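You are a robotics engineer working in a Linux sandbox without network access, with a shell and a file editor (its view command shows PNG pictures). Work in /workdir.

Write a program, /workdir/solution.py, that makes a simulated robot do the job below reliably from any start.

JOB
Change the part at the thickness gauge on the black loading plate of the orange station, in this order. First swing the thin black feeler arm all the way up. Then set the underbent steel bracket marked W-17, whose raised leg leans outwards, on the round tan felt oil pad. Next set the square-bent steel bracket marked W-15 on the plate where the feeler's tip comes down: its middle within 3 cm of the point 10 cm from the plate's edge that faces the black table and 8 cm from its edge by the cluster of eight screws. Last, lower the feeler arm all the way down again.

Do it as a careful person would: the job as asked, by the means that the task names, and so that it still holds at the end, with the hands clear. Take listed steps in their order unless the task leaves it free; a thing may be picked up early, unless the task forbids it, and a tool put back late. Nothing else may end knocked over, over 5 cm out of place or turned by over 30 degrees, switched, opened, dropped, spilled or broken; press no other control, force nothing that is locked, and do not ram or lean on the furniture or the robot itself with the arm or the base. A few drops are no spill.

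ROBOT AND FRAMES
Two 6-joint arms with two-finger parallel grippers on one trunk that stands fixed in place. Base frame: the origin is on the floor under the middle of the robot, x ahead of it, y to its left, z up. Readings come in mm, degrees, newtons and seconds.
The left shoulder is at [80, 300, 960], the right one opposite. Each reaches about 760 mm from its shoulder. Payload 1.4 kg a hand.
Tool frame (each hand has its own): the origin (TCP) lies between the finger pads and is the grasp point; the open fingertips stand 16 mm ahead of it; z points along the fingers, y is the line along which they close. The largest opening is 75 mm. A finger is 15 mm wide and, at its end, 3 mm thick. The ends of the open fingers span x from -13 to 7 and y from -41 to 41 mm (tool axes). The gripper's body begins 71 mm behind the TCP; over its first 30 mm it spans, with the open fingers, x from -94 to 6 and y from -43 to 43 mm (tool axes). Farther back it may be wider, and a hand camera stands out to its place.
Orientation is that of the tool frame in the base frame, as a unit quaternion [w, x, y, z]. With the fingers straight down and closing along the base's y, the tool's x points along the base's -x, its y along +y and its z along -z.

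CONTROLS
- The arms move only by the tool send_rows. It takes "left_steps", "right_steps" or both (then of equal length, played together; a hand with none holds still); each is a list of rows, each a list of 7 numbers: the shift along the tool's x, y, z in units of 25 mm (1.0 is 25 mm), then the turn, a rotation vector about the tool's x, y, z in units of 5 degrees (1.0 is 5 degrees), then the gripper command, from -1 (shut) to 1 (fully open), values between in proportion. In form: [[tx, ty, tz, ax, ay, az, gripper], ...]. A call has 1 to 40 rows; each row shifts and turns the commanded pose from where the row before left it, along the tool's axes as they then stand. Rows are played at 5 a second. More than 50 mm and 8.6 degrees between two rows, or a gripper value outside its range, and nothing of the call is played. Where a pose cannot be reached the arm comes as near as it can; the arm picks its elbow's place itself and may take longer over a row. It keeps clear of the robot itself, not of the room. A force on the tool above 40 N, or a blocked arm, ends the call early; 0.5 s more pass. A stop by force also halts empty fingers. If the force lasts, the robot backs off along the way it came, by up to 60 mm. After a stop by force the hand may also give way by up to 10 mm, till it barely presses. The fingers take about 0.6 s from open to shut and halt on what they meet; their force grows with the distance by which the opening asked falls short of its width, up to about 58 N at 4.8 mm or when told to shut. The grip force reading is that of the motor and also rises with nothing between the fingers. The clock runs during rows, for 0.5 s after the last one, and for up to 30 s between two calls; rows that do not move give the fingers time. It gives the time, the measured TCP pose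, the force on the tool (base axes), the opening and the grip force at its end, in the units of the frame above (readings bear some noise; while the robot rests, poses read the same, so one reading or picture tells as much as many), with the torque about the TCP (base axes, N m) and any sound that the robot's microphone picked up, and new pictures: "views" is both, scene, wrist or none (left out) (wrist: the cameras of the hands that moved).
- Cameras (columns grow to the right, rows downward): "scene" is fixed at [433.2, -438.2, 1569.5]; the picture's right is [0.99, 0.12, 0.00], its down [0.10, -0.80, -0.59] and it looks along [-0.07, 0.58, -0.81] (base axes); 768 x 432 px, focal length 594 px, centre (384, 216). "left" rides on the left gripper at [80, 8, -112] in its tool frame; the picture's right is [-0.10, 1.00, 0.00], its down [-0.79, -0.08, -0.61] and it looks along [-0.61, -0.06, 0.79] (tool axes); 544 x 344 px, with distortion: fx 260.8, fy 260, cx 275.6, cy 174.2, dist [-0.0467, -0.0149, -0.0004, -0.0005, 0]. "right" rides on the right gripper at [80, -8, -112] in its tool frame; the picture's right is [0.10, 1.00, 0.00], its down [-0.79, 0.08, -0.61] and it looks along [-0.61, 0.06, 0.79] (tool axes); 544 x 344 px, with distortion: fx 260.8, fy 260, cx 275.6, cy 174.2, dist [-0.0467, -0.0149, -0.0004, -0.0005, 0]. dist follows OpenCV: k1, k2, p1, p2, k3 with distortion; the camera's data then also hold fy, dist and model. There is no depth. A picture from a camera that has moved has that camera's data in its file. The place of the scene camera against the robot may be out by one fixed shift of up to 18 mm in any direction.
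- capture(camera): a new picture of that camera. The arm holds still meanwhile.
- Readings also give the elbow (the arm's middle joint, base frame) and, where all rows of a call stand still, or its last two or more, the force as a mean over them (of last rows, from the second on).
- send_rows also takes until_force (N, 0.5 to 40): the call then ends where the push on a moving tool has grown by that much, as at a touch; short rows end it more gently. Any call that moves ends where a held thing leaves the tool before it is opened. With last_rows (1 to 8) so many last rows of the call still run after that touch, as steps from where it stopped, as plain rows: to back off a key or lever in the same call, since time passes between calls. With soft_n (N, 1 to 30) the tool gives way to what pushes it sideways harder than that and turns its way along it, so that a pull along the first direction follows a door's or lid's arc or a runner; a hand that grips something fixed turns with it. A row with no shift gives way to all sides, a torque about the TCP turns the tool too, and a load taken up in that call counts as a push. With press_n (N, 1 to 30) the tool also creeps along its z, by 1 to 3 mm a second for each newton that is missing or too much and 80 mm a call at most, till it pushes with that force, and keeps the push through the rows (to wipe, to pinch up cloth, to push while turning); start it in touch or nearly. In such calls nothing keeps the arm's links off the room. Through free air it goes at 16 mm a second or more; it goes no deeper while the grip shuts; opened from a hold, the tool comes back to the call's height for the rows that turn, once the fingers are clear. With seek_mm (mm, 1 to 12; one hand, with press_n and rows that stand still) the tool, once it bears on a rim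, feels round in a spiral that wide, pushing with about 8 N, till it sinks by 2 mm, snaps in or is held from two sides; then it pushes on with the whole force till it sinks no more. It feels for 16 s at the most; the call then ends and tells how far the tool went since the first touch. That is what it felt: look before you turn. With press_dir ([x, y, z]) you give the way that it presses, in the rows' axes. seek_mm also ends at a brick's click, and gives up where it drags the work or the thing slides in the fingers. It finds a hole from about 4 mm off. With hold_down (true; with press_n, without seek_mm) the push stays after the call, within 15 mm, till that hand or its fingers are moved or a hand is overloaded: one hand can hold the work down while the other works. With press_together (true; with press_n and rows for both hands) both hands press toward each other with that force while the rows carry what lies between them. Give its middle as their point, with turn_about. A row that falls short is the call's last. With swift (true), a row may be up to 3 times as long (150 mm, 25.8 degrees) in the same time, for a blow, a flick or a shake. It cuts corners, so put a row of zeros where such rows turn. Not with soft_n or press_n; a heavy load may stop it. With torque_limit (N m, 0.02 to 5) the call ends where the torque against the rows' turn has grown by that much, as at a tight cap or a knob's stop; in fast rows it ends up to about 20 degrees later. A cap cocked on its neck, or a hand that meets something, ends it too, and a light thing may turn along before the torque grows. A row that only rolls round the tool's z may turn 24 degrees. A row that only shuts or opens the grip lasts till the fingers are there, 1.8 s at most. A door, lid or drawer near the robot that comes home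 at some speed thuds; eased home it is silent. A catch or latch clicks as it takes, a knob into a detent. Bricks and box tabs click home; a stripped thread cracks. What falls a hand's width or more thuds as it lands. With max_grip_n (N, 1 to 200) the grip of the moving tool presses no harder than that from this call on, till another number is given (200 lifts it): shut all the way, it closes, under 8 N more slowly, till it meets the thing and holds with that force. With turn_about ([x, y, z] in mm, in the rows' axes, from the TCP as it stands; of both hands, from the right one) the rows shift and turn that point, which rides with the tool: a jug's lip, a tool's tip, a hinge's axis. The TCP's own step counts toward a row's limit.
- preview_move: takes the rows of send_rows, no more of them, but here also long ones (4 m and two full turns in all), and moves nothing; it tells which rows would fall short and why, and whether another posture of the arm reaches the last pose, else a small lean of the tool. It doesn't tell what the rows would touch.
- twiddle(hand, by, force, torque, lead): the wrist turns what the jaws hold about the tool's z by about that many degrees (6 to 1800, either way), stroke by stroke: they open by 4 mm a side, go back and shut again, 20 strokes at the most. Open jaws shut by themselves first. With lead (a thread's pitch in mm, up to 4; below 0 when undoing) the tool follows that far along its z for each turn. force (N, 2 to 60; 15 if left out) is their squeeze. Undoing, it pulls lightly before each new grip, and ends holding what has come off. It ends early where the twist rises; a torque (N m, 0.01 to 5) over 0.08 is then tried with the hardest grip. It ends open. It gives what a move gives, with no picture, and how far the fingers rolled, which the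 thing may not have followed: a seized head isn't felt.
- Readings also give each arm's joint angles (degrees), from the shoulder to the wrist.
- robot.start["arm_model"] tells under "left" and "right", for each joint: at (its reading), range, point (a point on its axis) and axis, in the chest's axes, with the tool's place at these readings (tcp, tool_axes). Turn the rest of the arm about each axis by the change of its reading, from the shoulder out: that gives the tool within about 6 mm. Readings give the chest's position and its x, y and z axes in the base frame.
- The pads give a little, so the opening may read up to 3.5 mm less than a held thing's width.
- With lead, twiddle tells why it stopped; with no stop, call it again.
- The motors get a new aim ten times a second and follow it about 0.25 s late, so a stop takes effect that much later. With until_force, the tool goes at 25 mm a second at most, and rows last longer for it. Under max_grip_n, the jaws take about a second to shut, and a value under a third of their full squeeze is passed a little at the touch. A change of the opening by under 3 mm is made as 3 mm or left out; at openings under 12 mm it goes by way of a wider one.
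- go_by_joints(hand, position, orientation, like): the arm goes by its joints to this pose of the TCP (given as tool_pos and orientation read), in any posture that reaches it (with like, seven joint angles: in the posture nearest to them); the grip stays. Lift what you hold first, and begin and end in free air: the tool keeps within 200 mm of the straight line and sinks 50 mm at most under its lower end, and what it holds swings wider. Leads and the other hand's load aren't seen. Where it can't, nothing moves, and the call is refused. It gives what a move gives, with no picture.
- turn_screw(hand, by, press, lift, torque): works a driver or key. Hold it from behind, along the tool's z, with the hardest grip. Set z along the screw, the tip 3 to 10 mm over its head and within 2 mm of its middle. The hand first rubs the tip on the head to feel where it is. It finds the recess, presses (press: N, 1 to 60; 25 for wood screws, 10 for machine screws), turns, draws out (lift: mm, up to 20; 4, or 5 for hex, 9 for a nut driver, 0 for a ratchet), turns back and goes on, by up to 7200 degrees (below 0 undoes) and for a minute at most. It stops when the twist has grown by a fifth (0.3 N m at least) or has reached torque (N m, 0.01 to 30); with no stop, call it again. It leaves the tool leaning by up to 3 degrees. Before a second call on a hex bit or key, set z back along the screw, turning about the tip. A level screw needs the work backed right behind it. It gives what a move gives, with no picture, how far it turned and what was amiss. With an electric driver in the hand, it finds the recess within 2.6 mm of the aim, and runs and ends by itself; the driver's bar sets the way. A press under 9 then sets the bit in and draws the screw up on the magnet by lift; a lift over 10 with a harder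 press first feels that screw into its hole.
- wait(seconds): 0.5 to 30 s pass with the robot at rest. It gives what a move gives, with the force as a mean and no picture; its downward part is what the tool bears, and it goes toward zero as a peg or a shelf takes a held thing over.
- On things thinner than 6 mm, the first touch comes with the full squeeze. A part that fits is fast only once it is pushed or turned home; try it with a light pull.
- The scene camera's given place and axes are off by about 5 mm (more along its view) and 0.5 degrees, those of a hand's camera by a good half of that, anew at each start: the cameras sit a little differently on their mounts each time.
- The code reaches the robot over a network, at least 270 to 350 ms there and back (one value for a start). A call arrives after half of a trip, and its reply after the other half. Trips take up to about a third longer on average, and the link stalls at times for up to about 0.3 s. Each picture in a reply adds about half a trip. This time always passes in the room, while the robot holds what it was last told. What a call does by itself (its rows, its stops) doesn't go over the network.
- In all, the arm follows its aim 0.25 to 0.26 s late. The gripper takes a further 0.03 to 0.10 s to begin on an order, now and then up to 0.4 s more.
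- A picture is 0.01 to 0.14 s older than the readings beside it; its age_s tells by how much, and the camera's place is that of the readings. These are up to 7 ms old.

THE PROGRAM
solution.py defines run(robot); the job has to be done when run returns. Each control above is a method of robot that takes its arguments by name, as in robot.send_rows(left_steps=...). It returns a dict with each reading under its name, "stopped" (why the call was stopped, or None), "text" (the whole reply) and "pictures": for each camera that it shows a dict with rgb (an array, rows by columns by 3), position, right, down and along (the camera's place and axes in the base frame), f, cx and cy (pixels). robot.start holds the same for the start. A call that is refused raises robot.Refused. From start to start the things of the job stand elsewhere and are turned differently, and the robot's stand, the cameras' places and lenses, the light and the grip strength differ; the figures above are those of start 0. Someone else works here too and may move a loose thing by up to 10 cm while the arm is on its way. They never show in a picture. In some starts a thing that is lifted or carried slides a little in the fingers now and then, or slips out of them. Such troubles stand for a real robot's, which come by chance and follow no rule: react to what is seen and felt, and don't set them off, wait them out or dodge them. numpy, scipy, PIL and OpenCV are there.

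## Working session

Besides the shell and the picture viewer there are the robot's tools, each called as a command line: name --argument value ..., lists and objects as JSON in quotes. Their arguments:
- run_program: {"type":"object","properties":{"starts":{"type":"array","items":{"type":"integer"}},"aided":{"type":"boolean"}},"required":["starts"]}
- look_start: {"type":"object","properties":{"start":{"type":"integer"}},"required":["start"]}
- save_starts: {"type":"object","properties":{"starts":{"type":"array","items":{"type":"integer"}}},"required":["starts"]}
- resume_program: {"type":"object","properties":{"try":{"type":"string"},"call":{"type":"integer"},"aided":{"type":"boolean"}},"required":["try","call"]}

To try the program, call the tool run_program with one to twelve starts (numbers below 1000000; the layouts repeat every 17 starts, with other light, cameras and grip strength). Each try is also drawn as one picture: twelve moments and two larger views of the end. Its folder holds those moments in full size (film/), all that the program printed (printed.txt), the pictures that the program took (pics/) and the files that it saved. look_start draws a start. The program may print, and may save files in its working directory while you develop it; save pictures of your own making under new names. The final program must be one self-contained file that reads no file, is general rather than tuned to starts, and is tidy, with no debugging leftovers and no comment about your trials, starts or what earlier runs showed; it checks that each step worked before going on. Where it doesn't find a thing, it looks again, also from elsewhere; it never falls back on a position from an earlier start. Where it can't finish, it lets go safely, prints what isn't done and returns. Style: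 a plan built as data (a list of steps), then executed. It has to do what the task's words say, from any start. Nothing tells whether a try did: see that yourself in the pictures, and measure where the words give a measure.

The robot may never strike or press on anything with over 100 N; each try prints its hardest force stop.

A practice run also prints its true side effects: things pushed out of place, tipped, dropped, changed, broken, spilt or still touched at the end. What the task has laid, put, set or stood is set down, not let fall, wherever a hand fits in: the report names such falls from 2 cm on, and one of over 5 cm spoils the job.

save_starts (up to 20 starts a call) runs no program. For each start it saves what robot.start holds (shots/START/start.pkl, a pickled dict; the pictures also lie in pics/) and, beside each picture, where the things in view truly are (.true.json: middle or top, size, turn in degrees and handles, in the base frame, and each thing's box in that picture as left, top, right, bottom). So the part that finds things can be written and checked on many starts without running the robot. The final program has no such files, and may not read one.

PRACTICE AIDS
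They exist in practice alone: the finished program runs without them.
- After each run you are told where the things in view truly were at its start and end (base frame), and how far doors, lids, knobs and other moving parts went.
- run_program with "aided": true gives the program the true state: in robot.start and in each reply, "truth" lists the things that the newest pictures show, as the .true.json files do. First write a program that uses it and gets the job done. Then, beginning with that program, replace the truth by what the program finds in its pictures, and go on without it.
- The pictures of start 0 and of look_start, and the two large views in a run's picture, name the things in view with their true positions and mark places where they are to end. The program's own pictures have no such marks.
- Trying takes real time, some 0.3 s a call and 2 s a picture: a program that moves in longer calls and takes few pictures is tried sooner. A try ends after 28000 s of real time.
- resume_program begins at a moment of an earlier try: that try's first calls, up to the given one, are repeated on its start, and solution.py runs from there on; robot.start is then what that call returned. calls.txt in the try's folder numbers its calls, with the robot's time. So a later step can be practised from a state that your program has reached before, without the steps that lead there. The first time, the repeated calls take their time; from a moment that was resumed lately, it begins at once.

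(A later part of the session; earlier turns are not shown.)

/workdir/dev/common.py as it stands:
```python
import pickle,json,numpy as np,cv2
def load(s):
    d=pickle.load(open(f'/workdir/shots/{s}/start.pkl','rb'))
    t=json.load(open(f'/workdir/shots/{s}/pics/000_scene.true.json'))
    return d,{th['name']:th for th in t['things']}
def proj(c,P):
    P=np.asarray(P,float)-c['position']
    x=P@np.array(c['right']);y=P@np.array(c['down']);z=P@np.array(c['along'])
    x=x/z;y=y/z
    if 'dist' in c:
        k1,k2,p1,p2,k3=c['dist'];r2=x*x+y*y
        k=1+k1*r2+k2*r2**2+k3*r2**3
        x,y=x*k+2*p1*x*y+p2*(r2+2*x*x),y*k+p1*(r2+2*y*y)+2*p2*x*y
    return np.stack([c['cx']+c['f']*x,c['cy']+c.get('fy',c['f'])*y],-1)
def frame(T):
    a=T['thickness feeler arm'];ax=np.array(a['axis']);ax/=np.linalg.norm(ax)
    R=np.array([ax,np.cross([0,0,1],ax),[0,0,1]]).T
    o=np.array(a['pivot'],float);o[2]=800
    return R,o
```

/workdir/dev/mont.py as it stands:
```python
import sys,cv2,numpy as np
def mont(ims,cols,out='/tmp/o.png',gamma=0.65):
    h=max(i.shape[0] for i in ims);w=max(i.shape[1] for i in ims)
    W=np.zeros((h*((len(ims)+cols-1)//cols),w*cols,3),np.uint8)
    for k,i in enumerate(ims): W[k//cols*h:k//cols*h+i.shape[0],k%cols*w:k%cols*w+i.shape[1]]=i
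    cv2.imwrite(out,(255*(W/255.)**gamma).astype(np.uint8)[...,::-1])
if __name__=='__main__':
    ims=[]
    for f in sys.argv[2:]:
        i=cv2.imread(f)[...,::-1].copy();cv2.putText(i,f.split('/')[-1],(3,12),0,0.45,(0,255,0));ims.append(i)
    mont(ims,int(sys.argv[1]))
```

View /tmp/o.png

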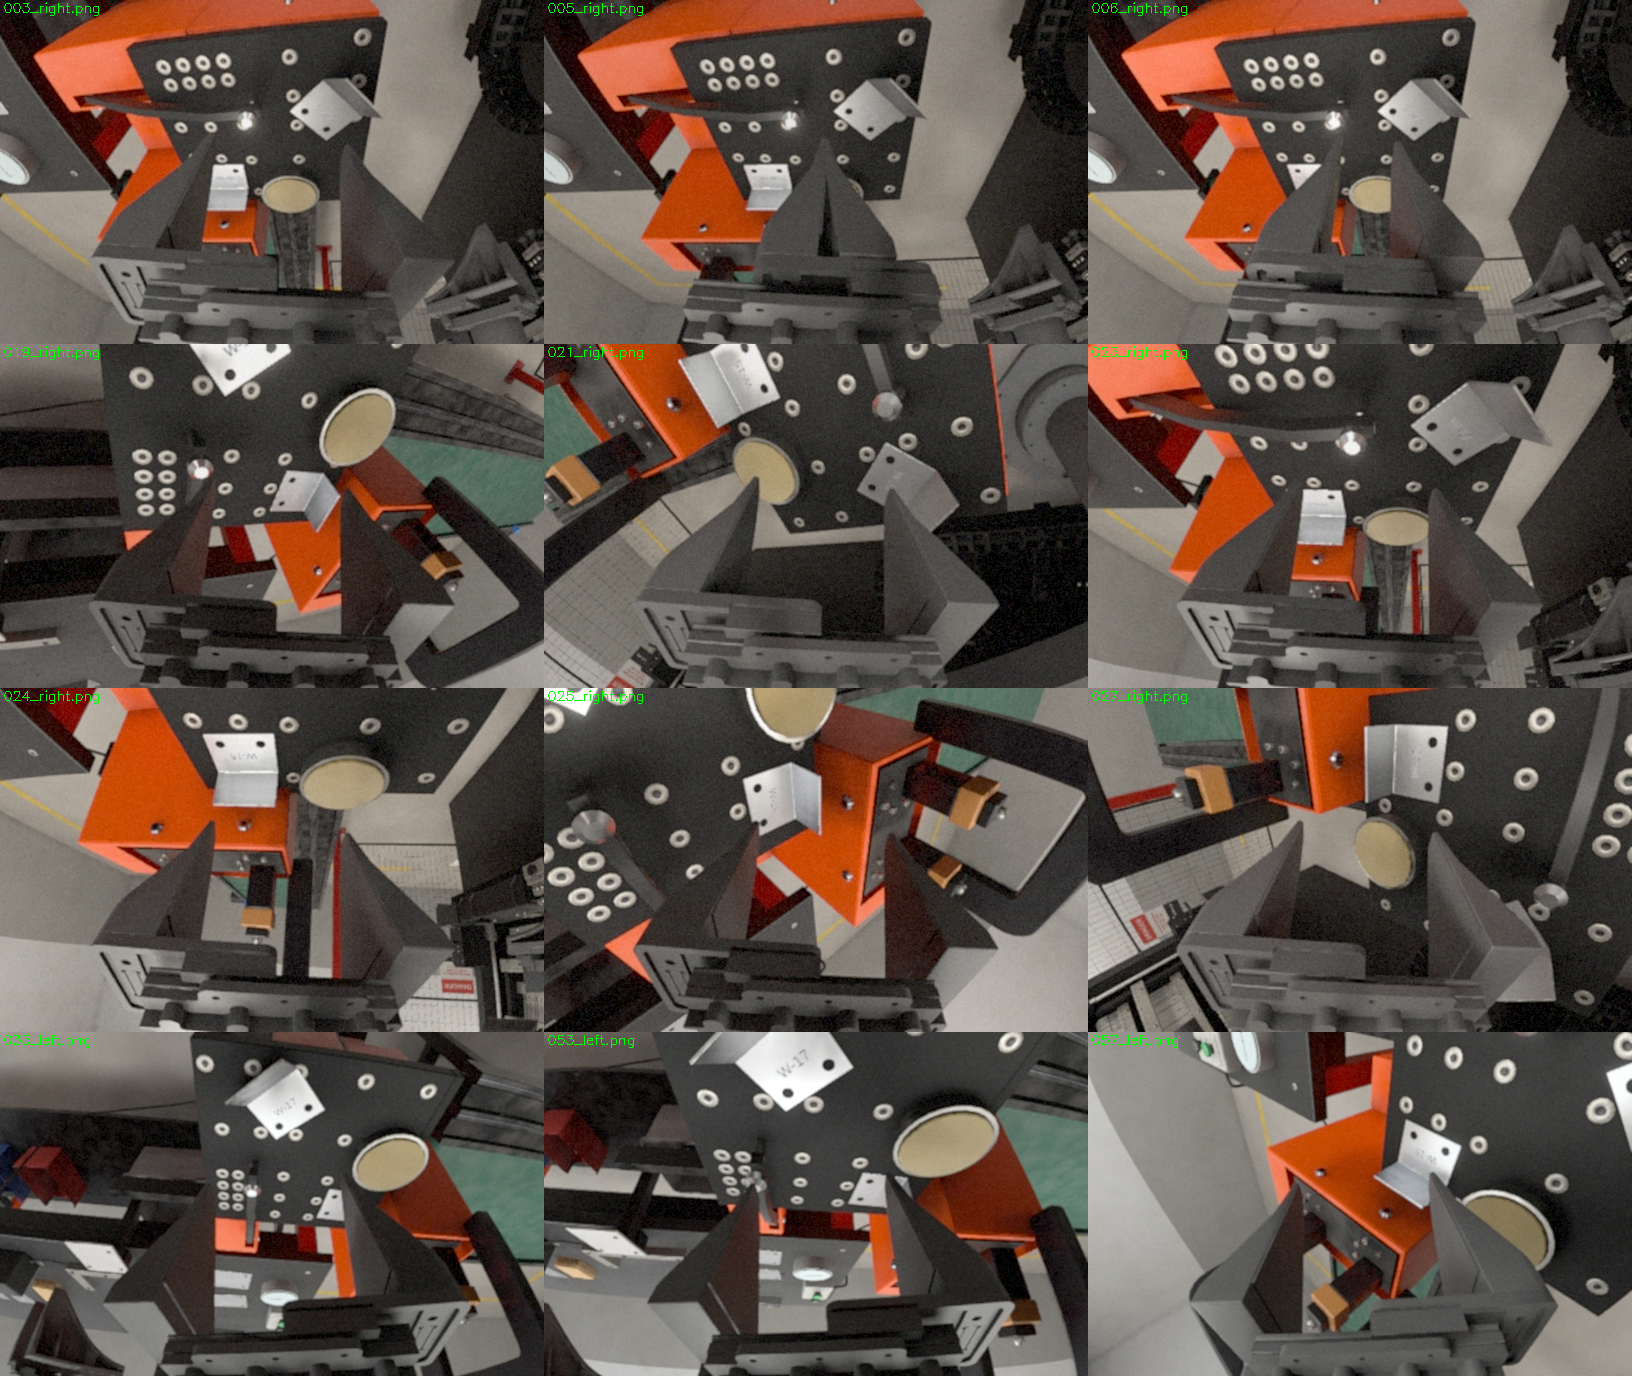

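```bash
cd /workdir/dev; cat > vis.py <<'E'
import itertools
import cv2
import numpy as np
from scipy.optimize import least_squares
from scipy.spatial.transform import Rotation

SCREWS = np.array(
    [(-51.8, 320.1), (-8.7, 321.1), (33.5, 322.0), (96.8, 322.3), (160.2, 322.3), (-38.8, 252.7),
     (3.4, 253.7), (41.8, 255.7), (96.7, 255.8), (160.3, 255.6), (36.7, 192.3), (94.0, 192.5),
     (160.4, 192.6), (36.7, 152.3), (88.7, 152.2), (157.4, 149.3), (34.8, 115.0), (84.8, 115.0)]
    + [(u, v) for u in (-40.7, -20.7) for v in (187.3, 166.2, 145.0, 123.9)])
SCREWS = np.c_[SCREWS, np.zeros(len(SCREWS))]

def turn(vector):
    return Rotation.from_rotvec(np.radians(vector)).as_matrix()
def turn_of(R):
    return np.degrees(Rotation.from_matrix(R).as_rotvec())
def pose(R=np.eye(3), p=(0, 0, 0)):
    T = np.eye(4); T[:3, :3] = R; T[:3, 3] = p
    return T
def apply(T, points):
    return np.asarray(points, float) @ T[:3, :3].T + T[:3, 3]
inv = np.linalg.inv

class View:
    def __init__(self, picture):
        self.rgb = np.ascontiguousarray(picture["rgb"])
        axes = np.array([picture["right"], picture["down"], picture["along"]], float).T
        self.read = pose(Rotation.from_matrix(axes).as_matrix(), picture["position"])
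        self.T = self.read
        self.f = np.array([picture["f"], picture.get("fy", picture["f"])], float)
        self.c = np.array([picture["cx"], picture["cy"]], float) - 0.5
        self.dist = np.array(picture.get("dist", np.zeros(5)), float)
    def project(self, points, T=None):
        T = self.T if T is None else T
        q = (np.asarray(points, float) - T[:3, 3]) @ T[:3, :3]
        z = np.maximum(q[..., 2], 1e-3)
        x, y = q[..., 0] / z, q[..., 1] / z
        k1, k2, p1, p2, k3 = self.dist
        r2 = np.minimum(x * x + y * y, 2.2)
        k = 1 + r2 * (k1 + r2 * (k2 + r2 * k3))
        x, y = np.clip(x, -9, 9), np.clip(y, -9, 9)
        return np.stack([x * k + 2 * p1 * x * y + p2 * (r2 + 2 * x * x), y * k + p1 * (r2 + 2 * y * y) + 2 * p2 * x * y], -1) * self.f + self.c
    def rays(self, px):
        K = np.array([[self.f[0], 0, self.c[0]], [0, self.f[1], self.c[1]], [0, 0, 1]])
        n = cv2.undistortPoints(np.asarray(px, float).reshape(-1, 1, 2), K, self.dist).reshape(-1, 2)
        return np.c_[n, np.ones(len(n))] @ self.T[:3, :3].T

def find_rings(view, lo, hi, z=0.0, step=1.0, least=0.6):
    u, v = np.meshgrid(np.arange(lo[0], hi[0], step), np.arange(lo[1], hi[1], step))
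    px = view.project(np.stack([u, v, np.full_like(u, z)], -1)).astype(np.float32)
    flat = cv2.remap(view.rgb.min(2).astype(np.float32), px[..., 0], px[..., 1], cv2.INTER_LINEAR, borderMode=cv2.BORDER_REPLICATE)
    h, w = view.rgb.shape[:2]
    inside = ((px[..., 0] >= 0) & (px[..., 0] < w) & (px[..., 1] >= 0) & (px[..., 1] < h)).astype(np.uint8)
    n = int(11 / step)
    g = np.arange(-n, n + 1) * step
    r = np.hypot(*np.meshgrid(g, g))
    ring = cv2.GaussianBlur(((r < 8) & (r > 3)).astype(np.float32), (0, 0), 1.1 / step)
    score = np.pad(cv2.matchTemplate(flat, ring, cv2.TM_CCOEFF_NORMED), n)
    k = int(15 / step) | 1
    peak = (score == cv2.dilate(score, np.ones((k, k)))) & (score > least) & (cv2.erode(inside, cv2.getStructuringElement(cv2.MORPH_ELLIPSE,(k+2,k+2))) > 0)
    i, j = np.nonzero(peak)
    def sub(a, b, c): return np.clip(0.5 * (a - c) / np.minimum(a - 2 * b + c, -1e-6), -1, 1)
    du = sub(score[i, j - 1], score[i, j], score[i, j + 1]); dv = sub(score[i - 1, j], score[i, j], score[i + 1, j])
    return np.c_[u[i, j] + du * step, v[i, j] + dv * step, np.full(len(i), z)], score[i, j]

def pattern_matches(found, max_turn, max_shift, max_scale, tol, keep):
    a = SCREWS[:, 0] + 1j * SCREWS[:, 1]; b = found[:, 0] + 1j * found[:, 1]
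    i, j = np.nonzero((abs(a[:, None] - a) > 18) & (abs(a[:, None] - a) < 150))
    k, l = np.nonzero(np.triu((abs(b[:, None] - b) > 16) & (abs(b[:, None] - b) < 160)))
    s = (b[l] - b[k])[None] / (a[j] - a[i])[:, None]
    m, n = np.nonzero((abs(abs(s) - 1) < max_scale) & (abs(np.angle(s, deg=True)) <= max_turn) & (abs(b[k][None] - a[i][:, None]) < max_shift))
    if not len(m): return []
    moved = (a[None] - a[i[m], None]) * s[m, n, None] + b[k[n], None]
    gap = abs(moved[:, :, None].astype(np.complex64) - b.astype(np.complex64))
    near, which = gap.min(2), gap.argmin(2)
    out = []
    for h in np.argsort(-np.maximum(1 - (near / tol) ** 2, 0).sum(1))[:400]:
        pairs = {(int(x), int(which[h, x])) for x in np.nonzero(near[h] < tol)[0]}
        if all(len(pairs & o) < max(2, len(pairs) / 2) for o in out):
            out.append(pairs)
            if len(out) == keep: break
    return [np.array(sorted(o)).T for o in out]

def register(view, prior, centre, sigma_mm, sigma_deg):
    def moved(x):
        return pose(turn(x[3:]), centre + x[:3]) @ pose(p=-centre) @ prior
    sigma = np.repeat([sigma_mm, sigma_deg], 3)
    def solve(ids, px, x):
        return least_squares(lambda x: np.r_[(view.project(SCREWS[ids], moved(x)) - px).ravel() / 0.4, x / sigma], x, method="lm").x
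    def pair(x, px, tol):
        gap = np.linalg.norm(view.project(SCREWS, moved(x))[:, None] - px, axis=2)
        ids = np.nonzero(gap.min(1) < tol)[0]
        return ids, px[gap.argmin(1)[ids]], gap.min(1)[ids]
    view.T = prior
    found, sc = find_rings(view, (-120, 40), (240, 400), least=0.55)
    if len(found) < 3: return 0, None
    px = view.project(found)
    best = (-99, None)
    for ids, which in pattern_matches(found, 15, 70, 0.2, 7, 6):
        x = solve(ids, px[which], np.zeros(6))
        for tol in (5, 2.5):
            ids, seen, gap = pair(x, px, tol)
            x = solve(ids, seen, x)
        ids, seen, gap = pair(x, px, 2.5)
        merit = np.sum(1 - (gap / 2.5) ** 2) - 0.1 * np.sum((x / sigma) ** 2)
        if merit > best[0]: best = (merit, x)
    x = best[1]
    if x is None: return 0, None
    view.T = moved(x)
    found, sc = find_rings(view, (-75, 90), (185, 345), step=0.7, least=0.7)
    px = view.project(found)
    for tol in (3, 1.2):
        ids, seen, gap = pair(x, px, tol)
        x = solve(ids, seen, x)
    view.T = moved(x)
    view.ids, view.seen, view.gap = pair(x, px, 1.2)
    return len(ids), x
E
cat > t1.py <<'E'
from common import *
from vis import *
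import time
np.set_printoptions(suppress=True,precision=1,linewidth=170)
def qR(q): return Rotation.from_quat([q[1],q[2],q[3],q[0]]).as_matrix()
log=pickle.load(open('../runs/002_start3/log.pkl','rb'))
d,T=load(3);R,o=frame(T);B=pose(R,o)
out=[]
for r in log:
    h=r['hand']
    if h not in r['pictures']: continue
    v=View(r['pictures'][h]);tool=pose(qR(r[h+'_orientation']),r[h+'_tool_pos'])
    t=time.time()
    n,x=register(v,inv(B)@v.read,apply(inv(B),r[h+'_tool_pos']),10,4)
    if n: print(h,n,'dp',R@x[:3],'dR',R@x[3:],'toolR',tool[:3,:3].T@R@x[3:],'rms %.2f'%np.sqrt(np.mean(v.gap**2)),np.array(r[h+'_joint angles']),'%.2f'%(time.time()-t));out.append(v)
pickle.dump(out,open('views1.pkl','wb'))
print(inv(tool)@v.read*100)
E
python3 t1.py
```

```text
right 14 dp [ 0.2 -4.8  6.3] dR [-1.6  1.1 -1. ] toolR [1.6 1.1 1. ] rms 0.11 [ 0.2 25.1  0.  81.3 74.2 90.3 -0.2] 0.12
right 16 dp [ 2.7 -8.4  3.9] dR [-2.9  0.4 -1.4] toolR [2.4 2.  1. ] rms 0.18 [35.8 41.2  0.  53.6 74.8 89.9  1.1] 0.10
right 19 dp [ 2.6 -8.3  3.8] dR [-3.   0.3 -1.4] toolR [2.5 2.  0.9] rms 0.17 [35.8 41.2  0.  53.5 74.8 89.9  1. ] 0.10
right 17 dp [ 2.4 -8.1  3.7] dR [-3.1  0.3 -1.4] toolR [2.5 2.  0.9] rms 0.19 [35.7 41.3  0.  53.5 74.8 89.9  0.8] 0.10
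right 17 dp [ 1.3 -6.5  3.1] dR [-3.1  0.4 -1.1] toolR [2.5 2.1 0.7] rms 0.19 [35.7 42.1  0.  54.1 74.7 89.9  0.7] 0.09
right 8 dp [-0.2 -7.3  0.1] dR [-2.8  0.5 -1.4] toolR [2.4 2.  0.4] rms 0.10 [35.6 43.   0.  56.6 55.1 90.1  0.4] 0.09
right 16 dp [-1.5 -6.2 -2.5] dR [-2.6  0.9 -1.2] toolR [ 2.8 -1.1  0.4] rms 0.10 [30.8 37.3  0.  71.1 47.3 88.3 65.6] 0.09
right 11 dp [ 2.6 -8.2 -0.1] dR [-2.8  0.2 -1.5] toolR [-0.8  3.1  0.5] rms 0.24 [ 40.5  38.1   0.   70.   48.   92.2 -64.6] 0.09
right 12 dp [ 0.6 -7.6  1.7] dR [-2.9  0.7 -1.4] toolR [2.3 2.3 0.5] rms 0.20 [33.5 42.1  0.  65.9 51.1 89.7 -2. ] 0.09
right 6 dp [-1.4 -7.2 -1.7] dR [-2.3  0.6 -1.6] toolR [2.2 1.9 0.4] rms 0.13 [32.  45.6  0.  57.9 41.4 88.6 -2.4] 0.08
right 12 dp [-2.6 -4.4 -6. ] dR [-1.7  1.1 -1. ] toolR [ 1.9 -1.3  0.2] rms 0.17 [24.8 37.3  0.  83.7 15.3 82.5 82.3] 0.09
right 12 dp [ 2.  -7.7 -2.9] dR [-2.1  1.  -1.6] toolR [-2.   2.   0.3] rms 0.26 [ 35.3  35.7   0.   86.2  14.1  90.5 -89.5] 0.10
right 16 dp [ 1.2 -6.7  3.5] dR [-3.1  0.3 -1.1] toolR [2.5 2.  0.6] rms 0.20 [36.  41.6  0.  53.6 74.2 90.2  0.4] 0.10
left 13 dp [-3.5 -0.3  2.5] dR [-2.4 -1.1  2.1] toolR [ 2.4 -1.1 -2. ] rms 0.29 [ 0.3 25.   0.  81.4 74.6 90.3 -0.3] 0.09
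left 19 dp [-5.8  1.   1.2] dR [-2.1  0.6  1.8] toolR [ 1.7 -0.7 -2.1] rms 0.10 [35.5 40.5  0.  55.2 73.6 89.9  0.9] 0.09
left 17 dp [-5.7  1.3  1. ] dR [-2.1  0.5  1.8] toolR [ 1.6 -0.8 -2.1] rms 0.12 [35.5 40.7  0.  54.8 73.8 89.9  0.8] 0.09
left 15 dp [-5.7  1.3  1.1] dR [-2.1  0.5  1.8] toolR [ 1.6 -0.8 -2.1] rms 0.15 [35.5 40.7  0.  54.8 73.8 89.9  0.8] 0.09
left 15 dp [-5.9  0.8  1. ] dR [-2.1  0.5  1.8] toolR [ 1.7 -0.8 -2.1] rms 0.17 [35.8 41.6  0.  53.1 74.6 89.9  1. ] 0.09
left 13 dp [-6.1 -0.1  0.8] dR [-2.   0.9  0.8] toolR [ 1.6 -0.4 -1.6] rms 0.15 [35.6 42.8  0.  57.  54.6 90.2  0.7] 0.09
left 12 dp [-1.3  5.1 -0.6] dR [-1.9  0.9  1.2] toolR [ 0.1 -1.4 -1.9] rms 0.26 [ 40.5  38.1   0.   70.   48.1  92.3 -64.3] 0.09
left 14 dp [-5.7 -3.1  4.1] dR [-2.4  0.6  0.7] toolR [ 1.4  1.3 -1.6] rms 0.12 [30.7 37.7  0.  70.4 47.7 88.4 65.7] 0.09
left 14 dp [-4.7  2.4  0.6] dR [-2.1  0.7  1.3] toolR [ 1.5 -0.6 -2. ] rms 0.22 [33.  42.2  0.  66.3 50.8 89.  -1.3] 0.08
left 8 dp [-5.2  1.4  0.1] dR [-2.1  0.8  0.2] toolR [ 1.7 -0.6 -1.4] rms 0.17 [31.7 46.1  0.  57.2 41.8 88.4 -2.6] 0.08
left 7 dp [-1.8  4.7  1.8] dR [-1.5  0.3  0.3] toolR [-0.6 -0.8 -1.2] rms 0.35 [ 35.5  35.9   0.   86.3  13.8  90.8 -89.4] 0.09
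left 8 dp [-6.1 -0.9  6. ] dR [-2.4  0.4 -0.3] toolR [ 1.   1.7 -1.3] rms 0.16 [24.8 37.7  0.  83.1 15.6 82.6 82.1] 0.09
left 19 dp [-5.6  1.   1.1] dR [-2.1  0.6  1.8] toolR [ 1.7 -0.7 -2.1] rms 0.12 [35.5 41.4  0.  54.1 74.2 89.8  0.9] 0.09
[[    -9.7    -78.7    -60.9   7910.1]
 [    99.5     -7.7     -5.9    760.6]
 [    -0.1    -61.2     79.1 -11073.6]
 [     0.       0.       0.     100. ]]
```

```bash
cd /workdir/dev; cat > t2.py <<'E'
from common import *
from vis import *
from mont import mont
np.set_printoptions(suppress=True,precision=1,linewidth=170)
def qR(q): return Rotation.from_quat([q[1],q[2],q[3],q[0]]).as_matrix()
V=pickle.load(open('views1.pkl','rb'))
ims=[]
for k in (1,8):
    v=V[k];print(v.T[:3,3])
    a,z=np.meshgrid(np.arange(-20,240,0.2),np.arange(70,-40,-0.2))
    p=v.project(np.stack([0*a-5,a,z],-1)).astype(np.float32)
    im=cv2.remap(v.rgb,p[...,0],p[...,1],cv2.INTER_CUBIC);im=np.clip(im*2.5,0,255).astype(np.uint8)
    for A in range(0,240,20): 
        for Z in range(-20,70,10): cv2.circle(im,(int((A+20)*5),int((70-Z)*5)),2 if Z==0 or A%100==0 else 1,(0,255,0),-1)
    ims.append(im)
mont(ims,1)
ims=[]
for s in range(17):
    d,T=load(s)
    for h in('left','right'):
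        v=View(d['pictures'][h]);tool=pose(qR(d[h+'_orientation']),d[h+'_tool_pos']);v.T=inv(tool)@v.read
        print(s,h,v.T[:3,3],turn_of(v.T[:3,:3]),v.f,v.c,v.dist*100)
        if s<9:
            im=cv2.resize(v.rgb[110:200,170:380],None,fx=4,fy=4,interpolation=cv2.INTER_CUBIC)[:200+40]
            for P in [(x,y,16) for x in(-13,0,7) for y in(-37.5,37.5)]:
                cv2.circle(im,tuple(np.int32((v.project(P)-[170,110]+.5)*4)),2,(0,255,0),-1)
            if s<6: ims.append(im)
mont(ims,2,'/tmp/o2.png')
E
python3 t2.py
```

```text
[-139.   262.1  255.7]
[-109.9  237.2  178.8]
0 left [  79.1    6.9 -111. ] [-28.5 -31.3  91.7] [260.8 260. ] [275.1 173.7] [-4.7 -1.5 -0.  -0.1  0. ]
0 right [  80.1   -7.8 -111.1] [-30.6 -27.7  81. ] [260.8 260. ] [275.1 173.7] [-4.7 -1.5 -0.  -0.1  0. ]
1 left [  78.8    8.4 -111.1] [-28.4 -31.4  91.7] [260.8 260. ] [275.1 173.7] [-4.7 -1.5 -0.  -0.1  0. ]
1 right [  79.7   -7.8 -111.2] [-30.6 -27.8  80.9] [260.8 260. ] [275.1 173.7] [-4.7 -1.5 -0.  -0.1  0. ]
2 left [  80.2    6.5 -111.3] [-28.6 -31.4  91.7] [260.8 260. ] [275.1 173.7] [-4.7 -1.5 -0.  -0.1  0. ]
2 right [  80.3   -8.1 -111.3] [-30.6 -27.8  81. ] [260.8 260. ] [275.1 173.7] [-4.7 -1.5 -0.  -0.1  0. ]
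3 left [  79.3    7.1 -111.1] [-28.6 -31.3  91.8] [260.8 260. ] [275.1 173.7] [-4.7 -1.5 -0.  -0.1  0. ]
3 right [  79.9   -7.9 -111.2] [-30.6 -27.6  81.1] [260.8 260. ] [275.1 173.7] [-4.7 -1.5 -0.  -0.1  0. ]
4 left [  80.1    8.6 -111.1] [-28.5 -31.4  91.9] [260.8 260. ] [275.1 173.7] [-4.7 -1.5 -0.  -0.1  0. ]
4 right [  80.    -7.9 -111.3] [-30.7 -27.7  81. ] [260.8 260. ] [275.1 173.7] [-4.7 -1.5 -0.  -0.1  0. ]
5 left [  79.5    8.7 -111.3] [-28.5 -31.4  91.8] [260.8 260. ] [275.1 173.7] [-4.7 -1.5 -0.  -0.1  0. ]
5 right [  80.3   -7.4 -111.1] [-30.6 -27.9  81.2] [260.8 260. ] [275.1 173.7] [-4.7 -1.5 -0.  -0.1  0. ]
6 left [  79.1    7.  -111.1] [-28.5 -31.4  91.8] [260.8 260. ] [275.1 173.7] [-4.7 -1.5 -0.  -0.1  0. ]
6 right [  79.8   -8.  -110.8] [-30.6 -27.7  81.1] [260.8 260. ] [275.1 173.7] [-4.7 -1.5 -0.  -0.1  0. ]
7 left [  79.5    7.2 -111.3] [-28.4 -31.3  91.8] [260.8 260. ] [275.1 173.7] [-4.7 -1.5 -0.  -0.1  0. ]
7 right [  79.9   -7.9 -111.1] [-30.6 -27.6  81.2] [260.8 260. ] [275.1 173.7] [-4.7 -1.5 -0.  -0.1  0. ]
8 left [  79.     8.5 -111. ] [-28.4 -31.5  91.8] [260.8 260. ] [275.1 173.7] [-4.7 -1.5 -0.  -0.1  0. ]
8 right [  80.    -7.8 -111.1] [-30.5 -27.7  81.1] [260.8 260. ] [275.1 173.7] [-4.7 -1.5 -0.  -0.1  0. ]
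9 left [  78.6    7.7 -111.5] [-28.5 -31.3  91.9] [260.8 260. ] [275.1 173.7] [-4.7 -1.5 -0.  -0.1  0. ]
9 right [  79.8   -7.7 -111.4] [-30.6 -27.7  81.2] [260.8 260. ] [275.1 173.7] [-4.7 -1.5 -0.  -0.1  0. ]
10 left [  79.2    8.4 -111.3] [-28.4 -31.4  91.8] [260.8 260. ] [275.1 173.7] [-4.7 -1.5 -0.  -0.1  0. ]
10 right [  79.8   -7.9 -111.5] [-30.5 -27.7  81.1] [260.8 260. ] [275.1 173.7] [-4.7 -1.5 -0.  -0.1  0. ]
11 left [  79.7    9.1 -111.1] [-28.4 -31.3  91.8] [260.8 260. ] [275.1 173.7] [-4.7 -1.5 -0.  -0.1  0. ]
11 right [  80.1   -7.6 -111.4] [-30.6 -27.7  81.1] [260.8 260. ] [275.1 173.7] [-4.7 -1.5 -0.  -0.1  0. ]
12 left [  81.2    7.4 -111.3] [-28.5 -31.2  91.8] [260.8 260. ] [275.1 173.7] [-4.7 -1.5 -0.  -0.1  0. ]
12 right [  80.1   -7.7 -111.4] [-30.6 -27.7  81.1] [260.8 260. ] [275.1 173.7] [-4.7 -1.5 -0.  -0.1  0. ]
13 left [  80.4    7.2 -111.4] [-28.4 -31.3  91.8] [260.8 260. ] [275.1 173.7] [-4.7 -1.5 -0.  -0.1  0. ]
13 right [  80.3   -7.7 -111. ] [-30.5 -27.8  81.1] [260.8 260. ] [275.1 173.7] [-4.7 -1.5 -0.  -0.1  0. ]
14 left [  81.     6.7 -111.2] [-28.4 -31.1  91.8] [260.8 260. ] [275.1 173.7] [-4.7 -1.5 -0.  -0.1  0. ]
14 right [  79.7   -8.2 -111.5] [-30.5 -27.6  81.1] [260.8 260. ] [275.1 173.7] [-4.7 -1.5 -0.  -0.1  0. ]
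15 left [  79.5    6.6 -111. ] [-28.5 -31.4  91.8] [260.8 260. ] [275.1 173.7] [-4.7 -1.5 -0.  -0.1  0. ]
15 right [  80.3   -8.4 -110.9] [-30.6 -27.6  81. ] [260.8 260. ] [275.1 173.7] [-4.7 -1.5 -0.  -0.1  0. ]
16 left [  79.3    8.8 -111.3] [-28.4 -31.4  91.8] [260.8 260. ] [275.1 173.7] [-4.7 -1.5 -0.  -0.1  0. ]
16 right [  80.    -7.8 -111.3] [-30.5 -27.8  81. ] [260.8 260. ] [275.1 173.7] [-4.7 -1.5 -0.  -0.1  0. ]
```

View /tmp/o.png

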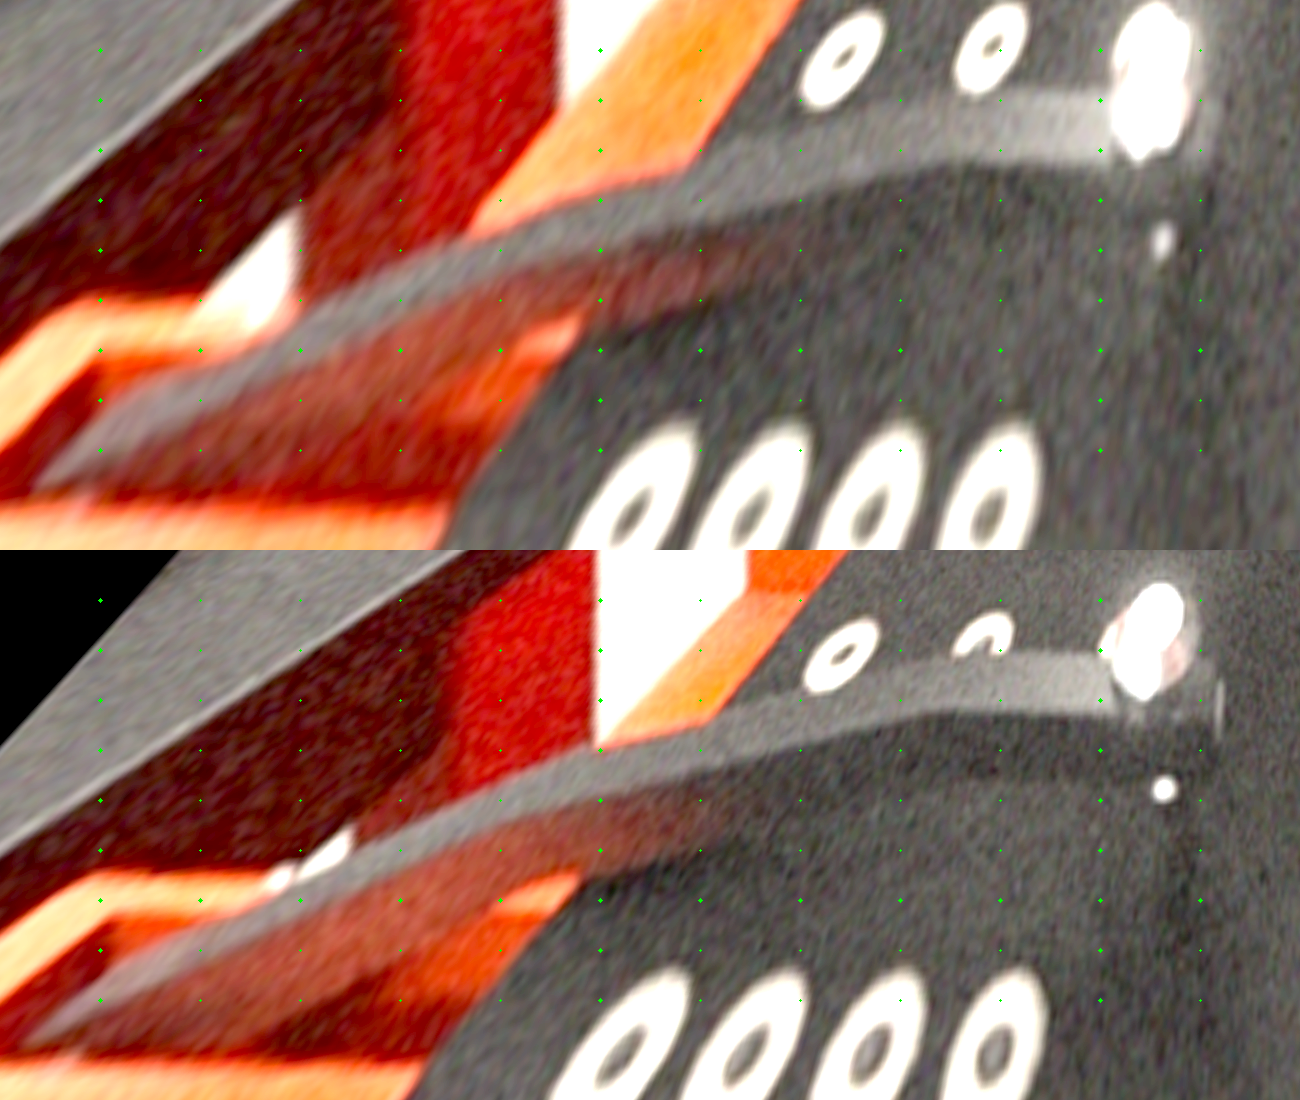

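View /tmp/o2.png

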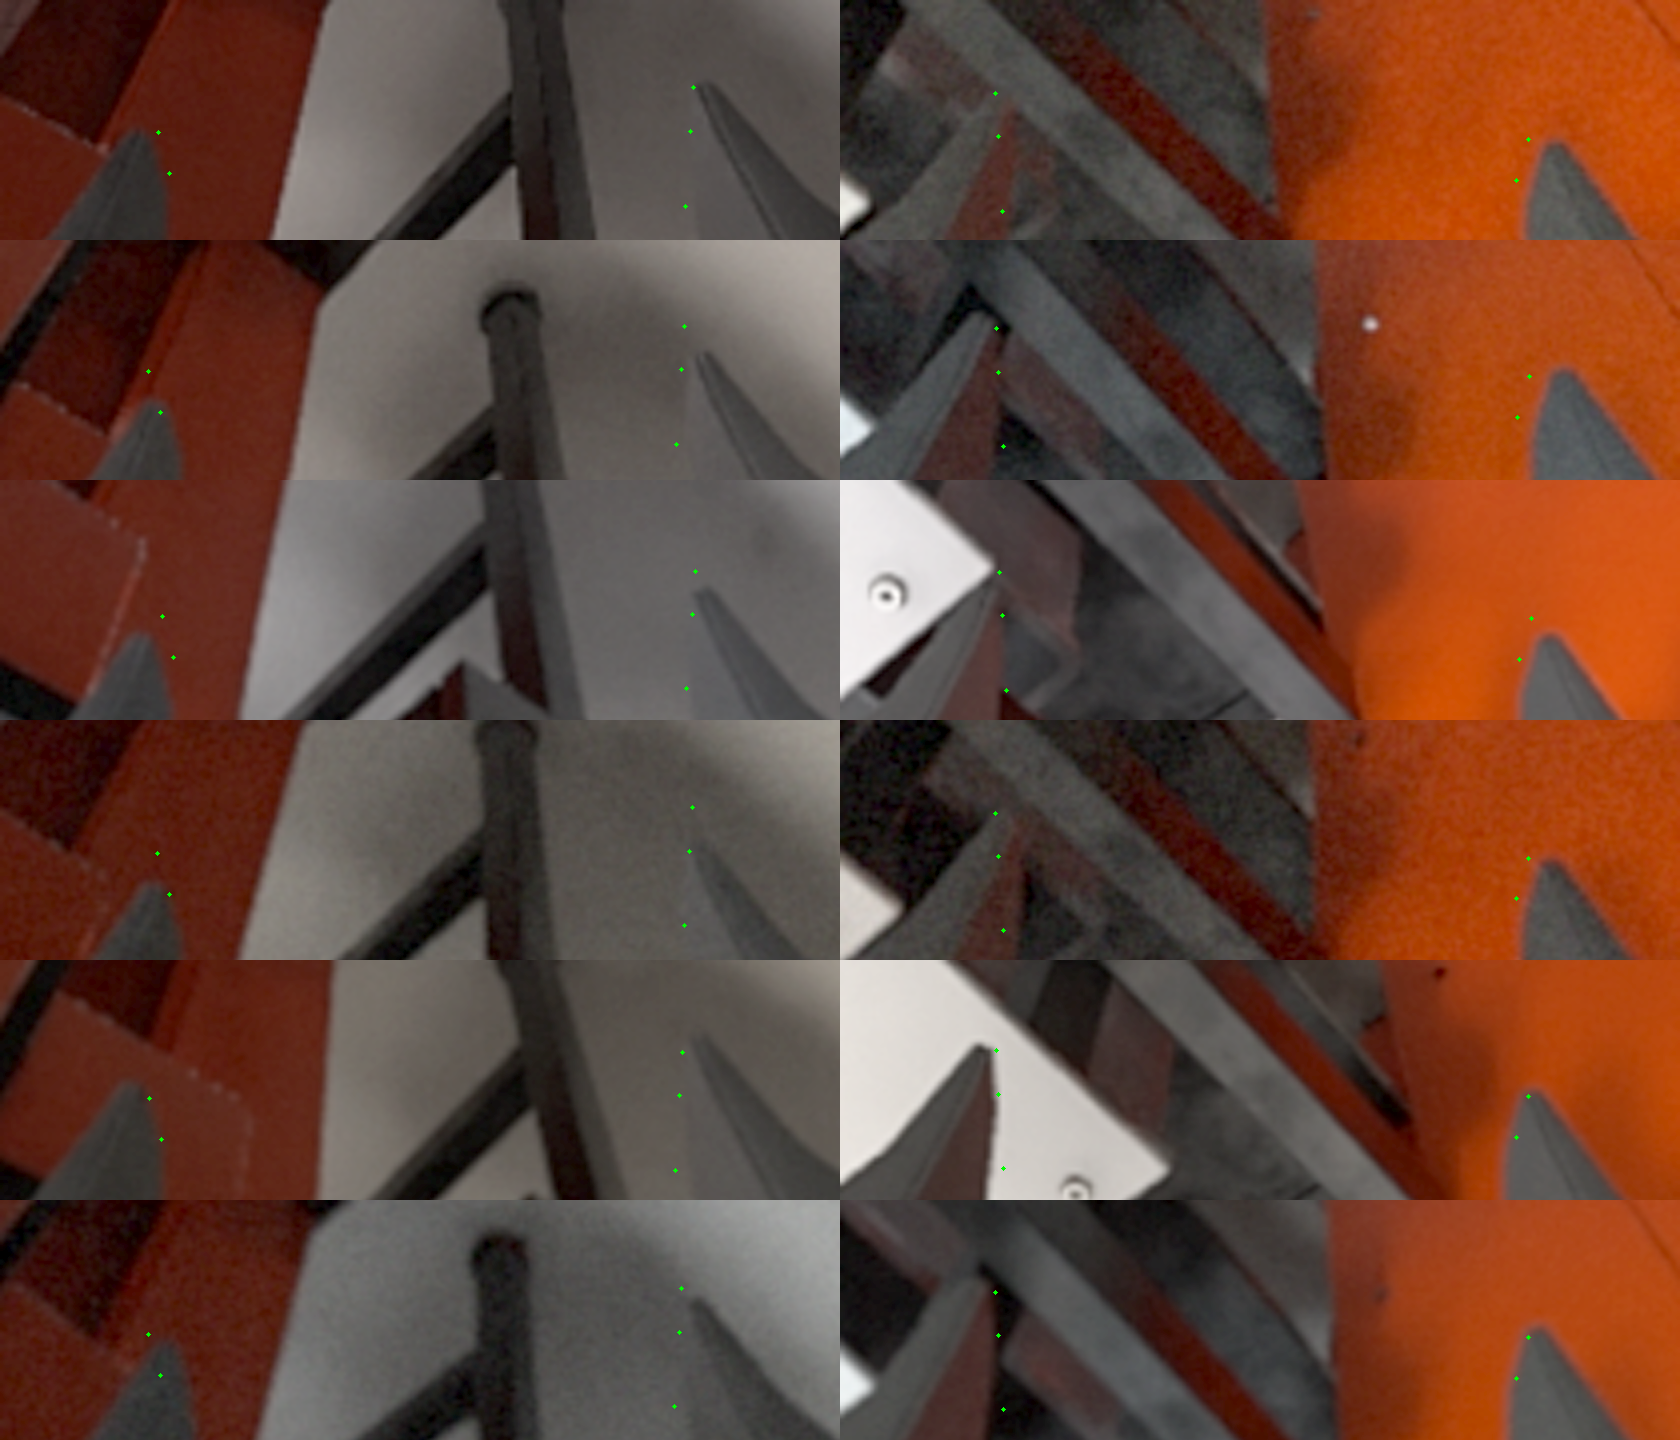

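```bash
cd /workdir/dev; cat > t3.py <<'E'
from common import *
from vis import *
from mont import mont
np.set_printoptions(suppress=True,precision=1,linewidth=170)
def qR(q): return Rotation.from_quat([q[1],q[2],q[3],q[0]]).as_matrix()
log=pickle.load(open('../runs/002_start3/log.pkl','rb'))
ims=[]
for h in('right','left'):
    a=np.mean([r['pictures'][h]['rgb'] for r in log if r['hand']==h and h in r['pictures'] and r[h+'_width']>74],0)
    ims.append(cv2.resize(np.clip(a*2.5,0,255).astype(np.uint8)[120:,80:480],None,fx=4,fy=4,interpolation=cv2.INTER_CUBIC))
mont(ims,1,gamma=1)
d,T=load(3);R,o=frame(T);B=pose(R,o)
ims=[]
for r in log:
    h=r['hand']
    if 'scene' not in r['pictures']: continue
    v=View(r['pictures'][h]);tool=pose(qR(r[h+'_orientation']),r[h+'_tool_pos'])
    register(v,inv(B)@v.read,apply(inv(B),r[h+'_tool_pos']),10,4)
    tt=v.T@inv(v.read)@tool
    s=View(r['pictures']['scene']);register(s,inv(B)@s.read,(inv(B)@s.read)[:3,3],10,.5)
    m=s.project(apply(tt,[-20,0,-100]));k=1.8
    M=np.array([[k,0,225-k*m[0]],[0,k,280-k*m[1]]]);im=cv2.warpAffine(s.rgb,M,(450,560),flags=cv2.INTER_CUBIC)
    def line(P,c=(0,255,0)): cv2.polylines(im,[np.int32(s.project(apply(tt,P))*k+M[:,2])],True,c,1)
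    w=r[h+'_width']/2
    for g in(-1,1):
        line([(7,g*(w+3),16),(-10,g*(w+3),16),(-25,g*(w+12),-25),(-80,g*(w+25),-58),(-80,g*(w+25),-68),(7,g*(w+25),-68),(7,g*(w+25),-55)])
    for z in(-71,-90): line([(6,-43,z),(6,43,z),(-94,43,z),(-94,-43,z)],(255,255,0))
    for z in(-110,-160): line([(-44+29*np.cos(a),29*np.sin(a),z) for a in np.arange(0,6.28,.3)],(0,255,255))
    cv2.circle(im,tuple(np.int32(s.project(v.T[:3,3])*k+M[:,2])),3,(255,0,0),-1)
    ims.append(im)
mont(ims,4,'/tmp/o2.png')
E
python3 t3.py
```

```text
(no output)
```

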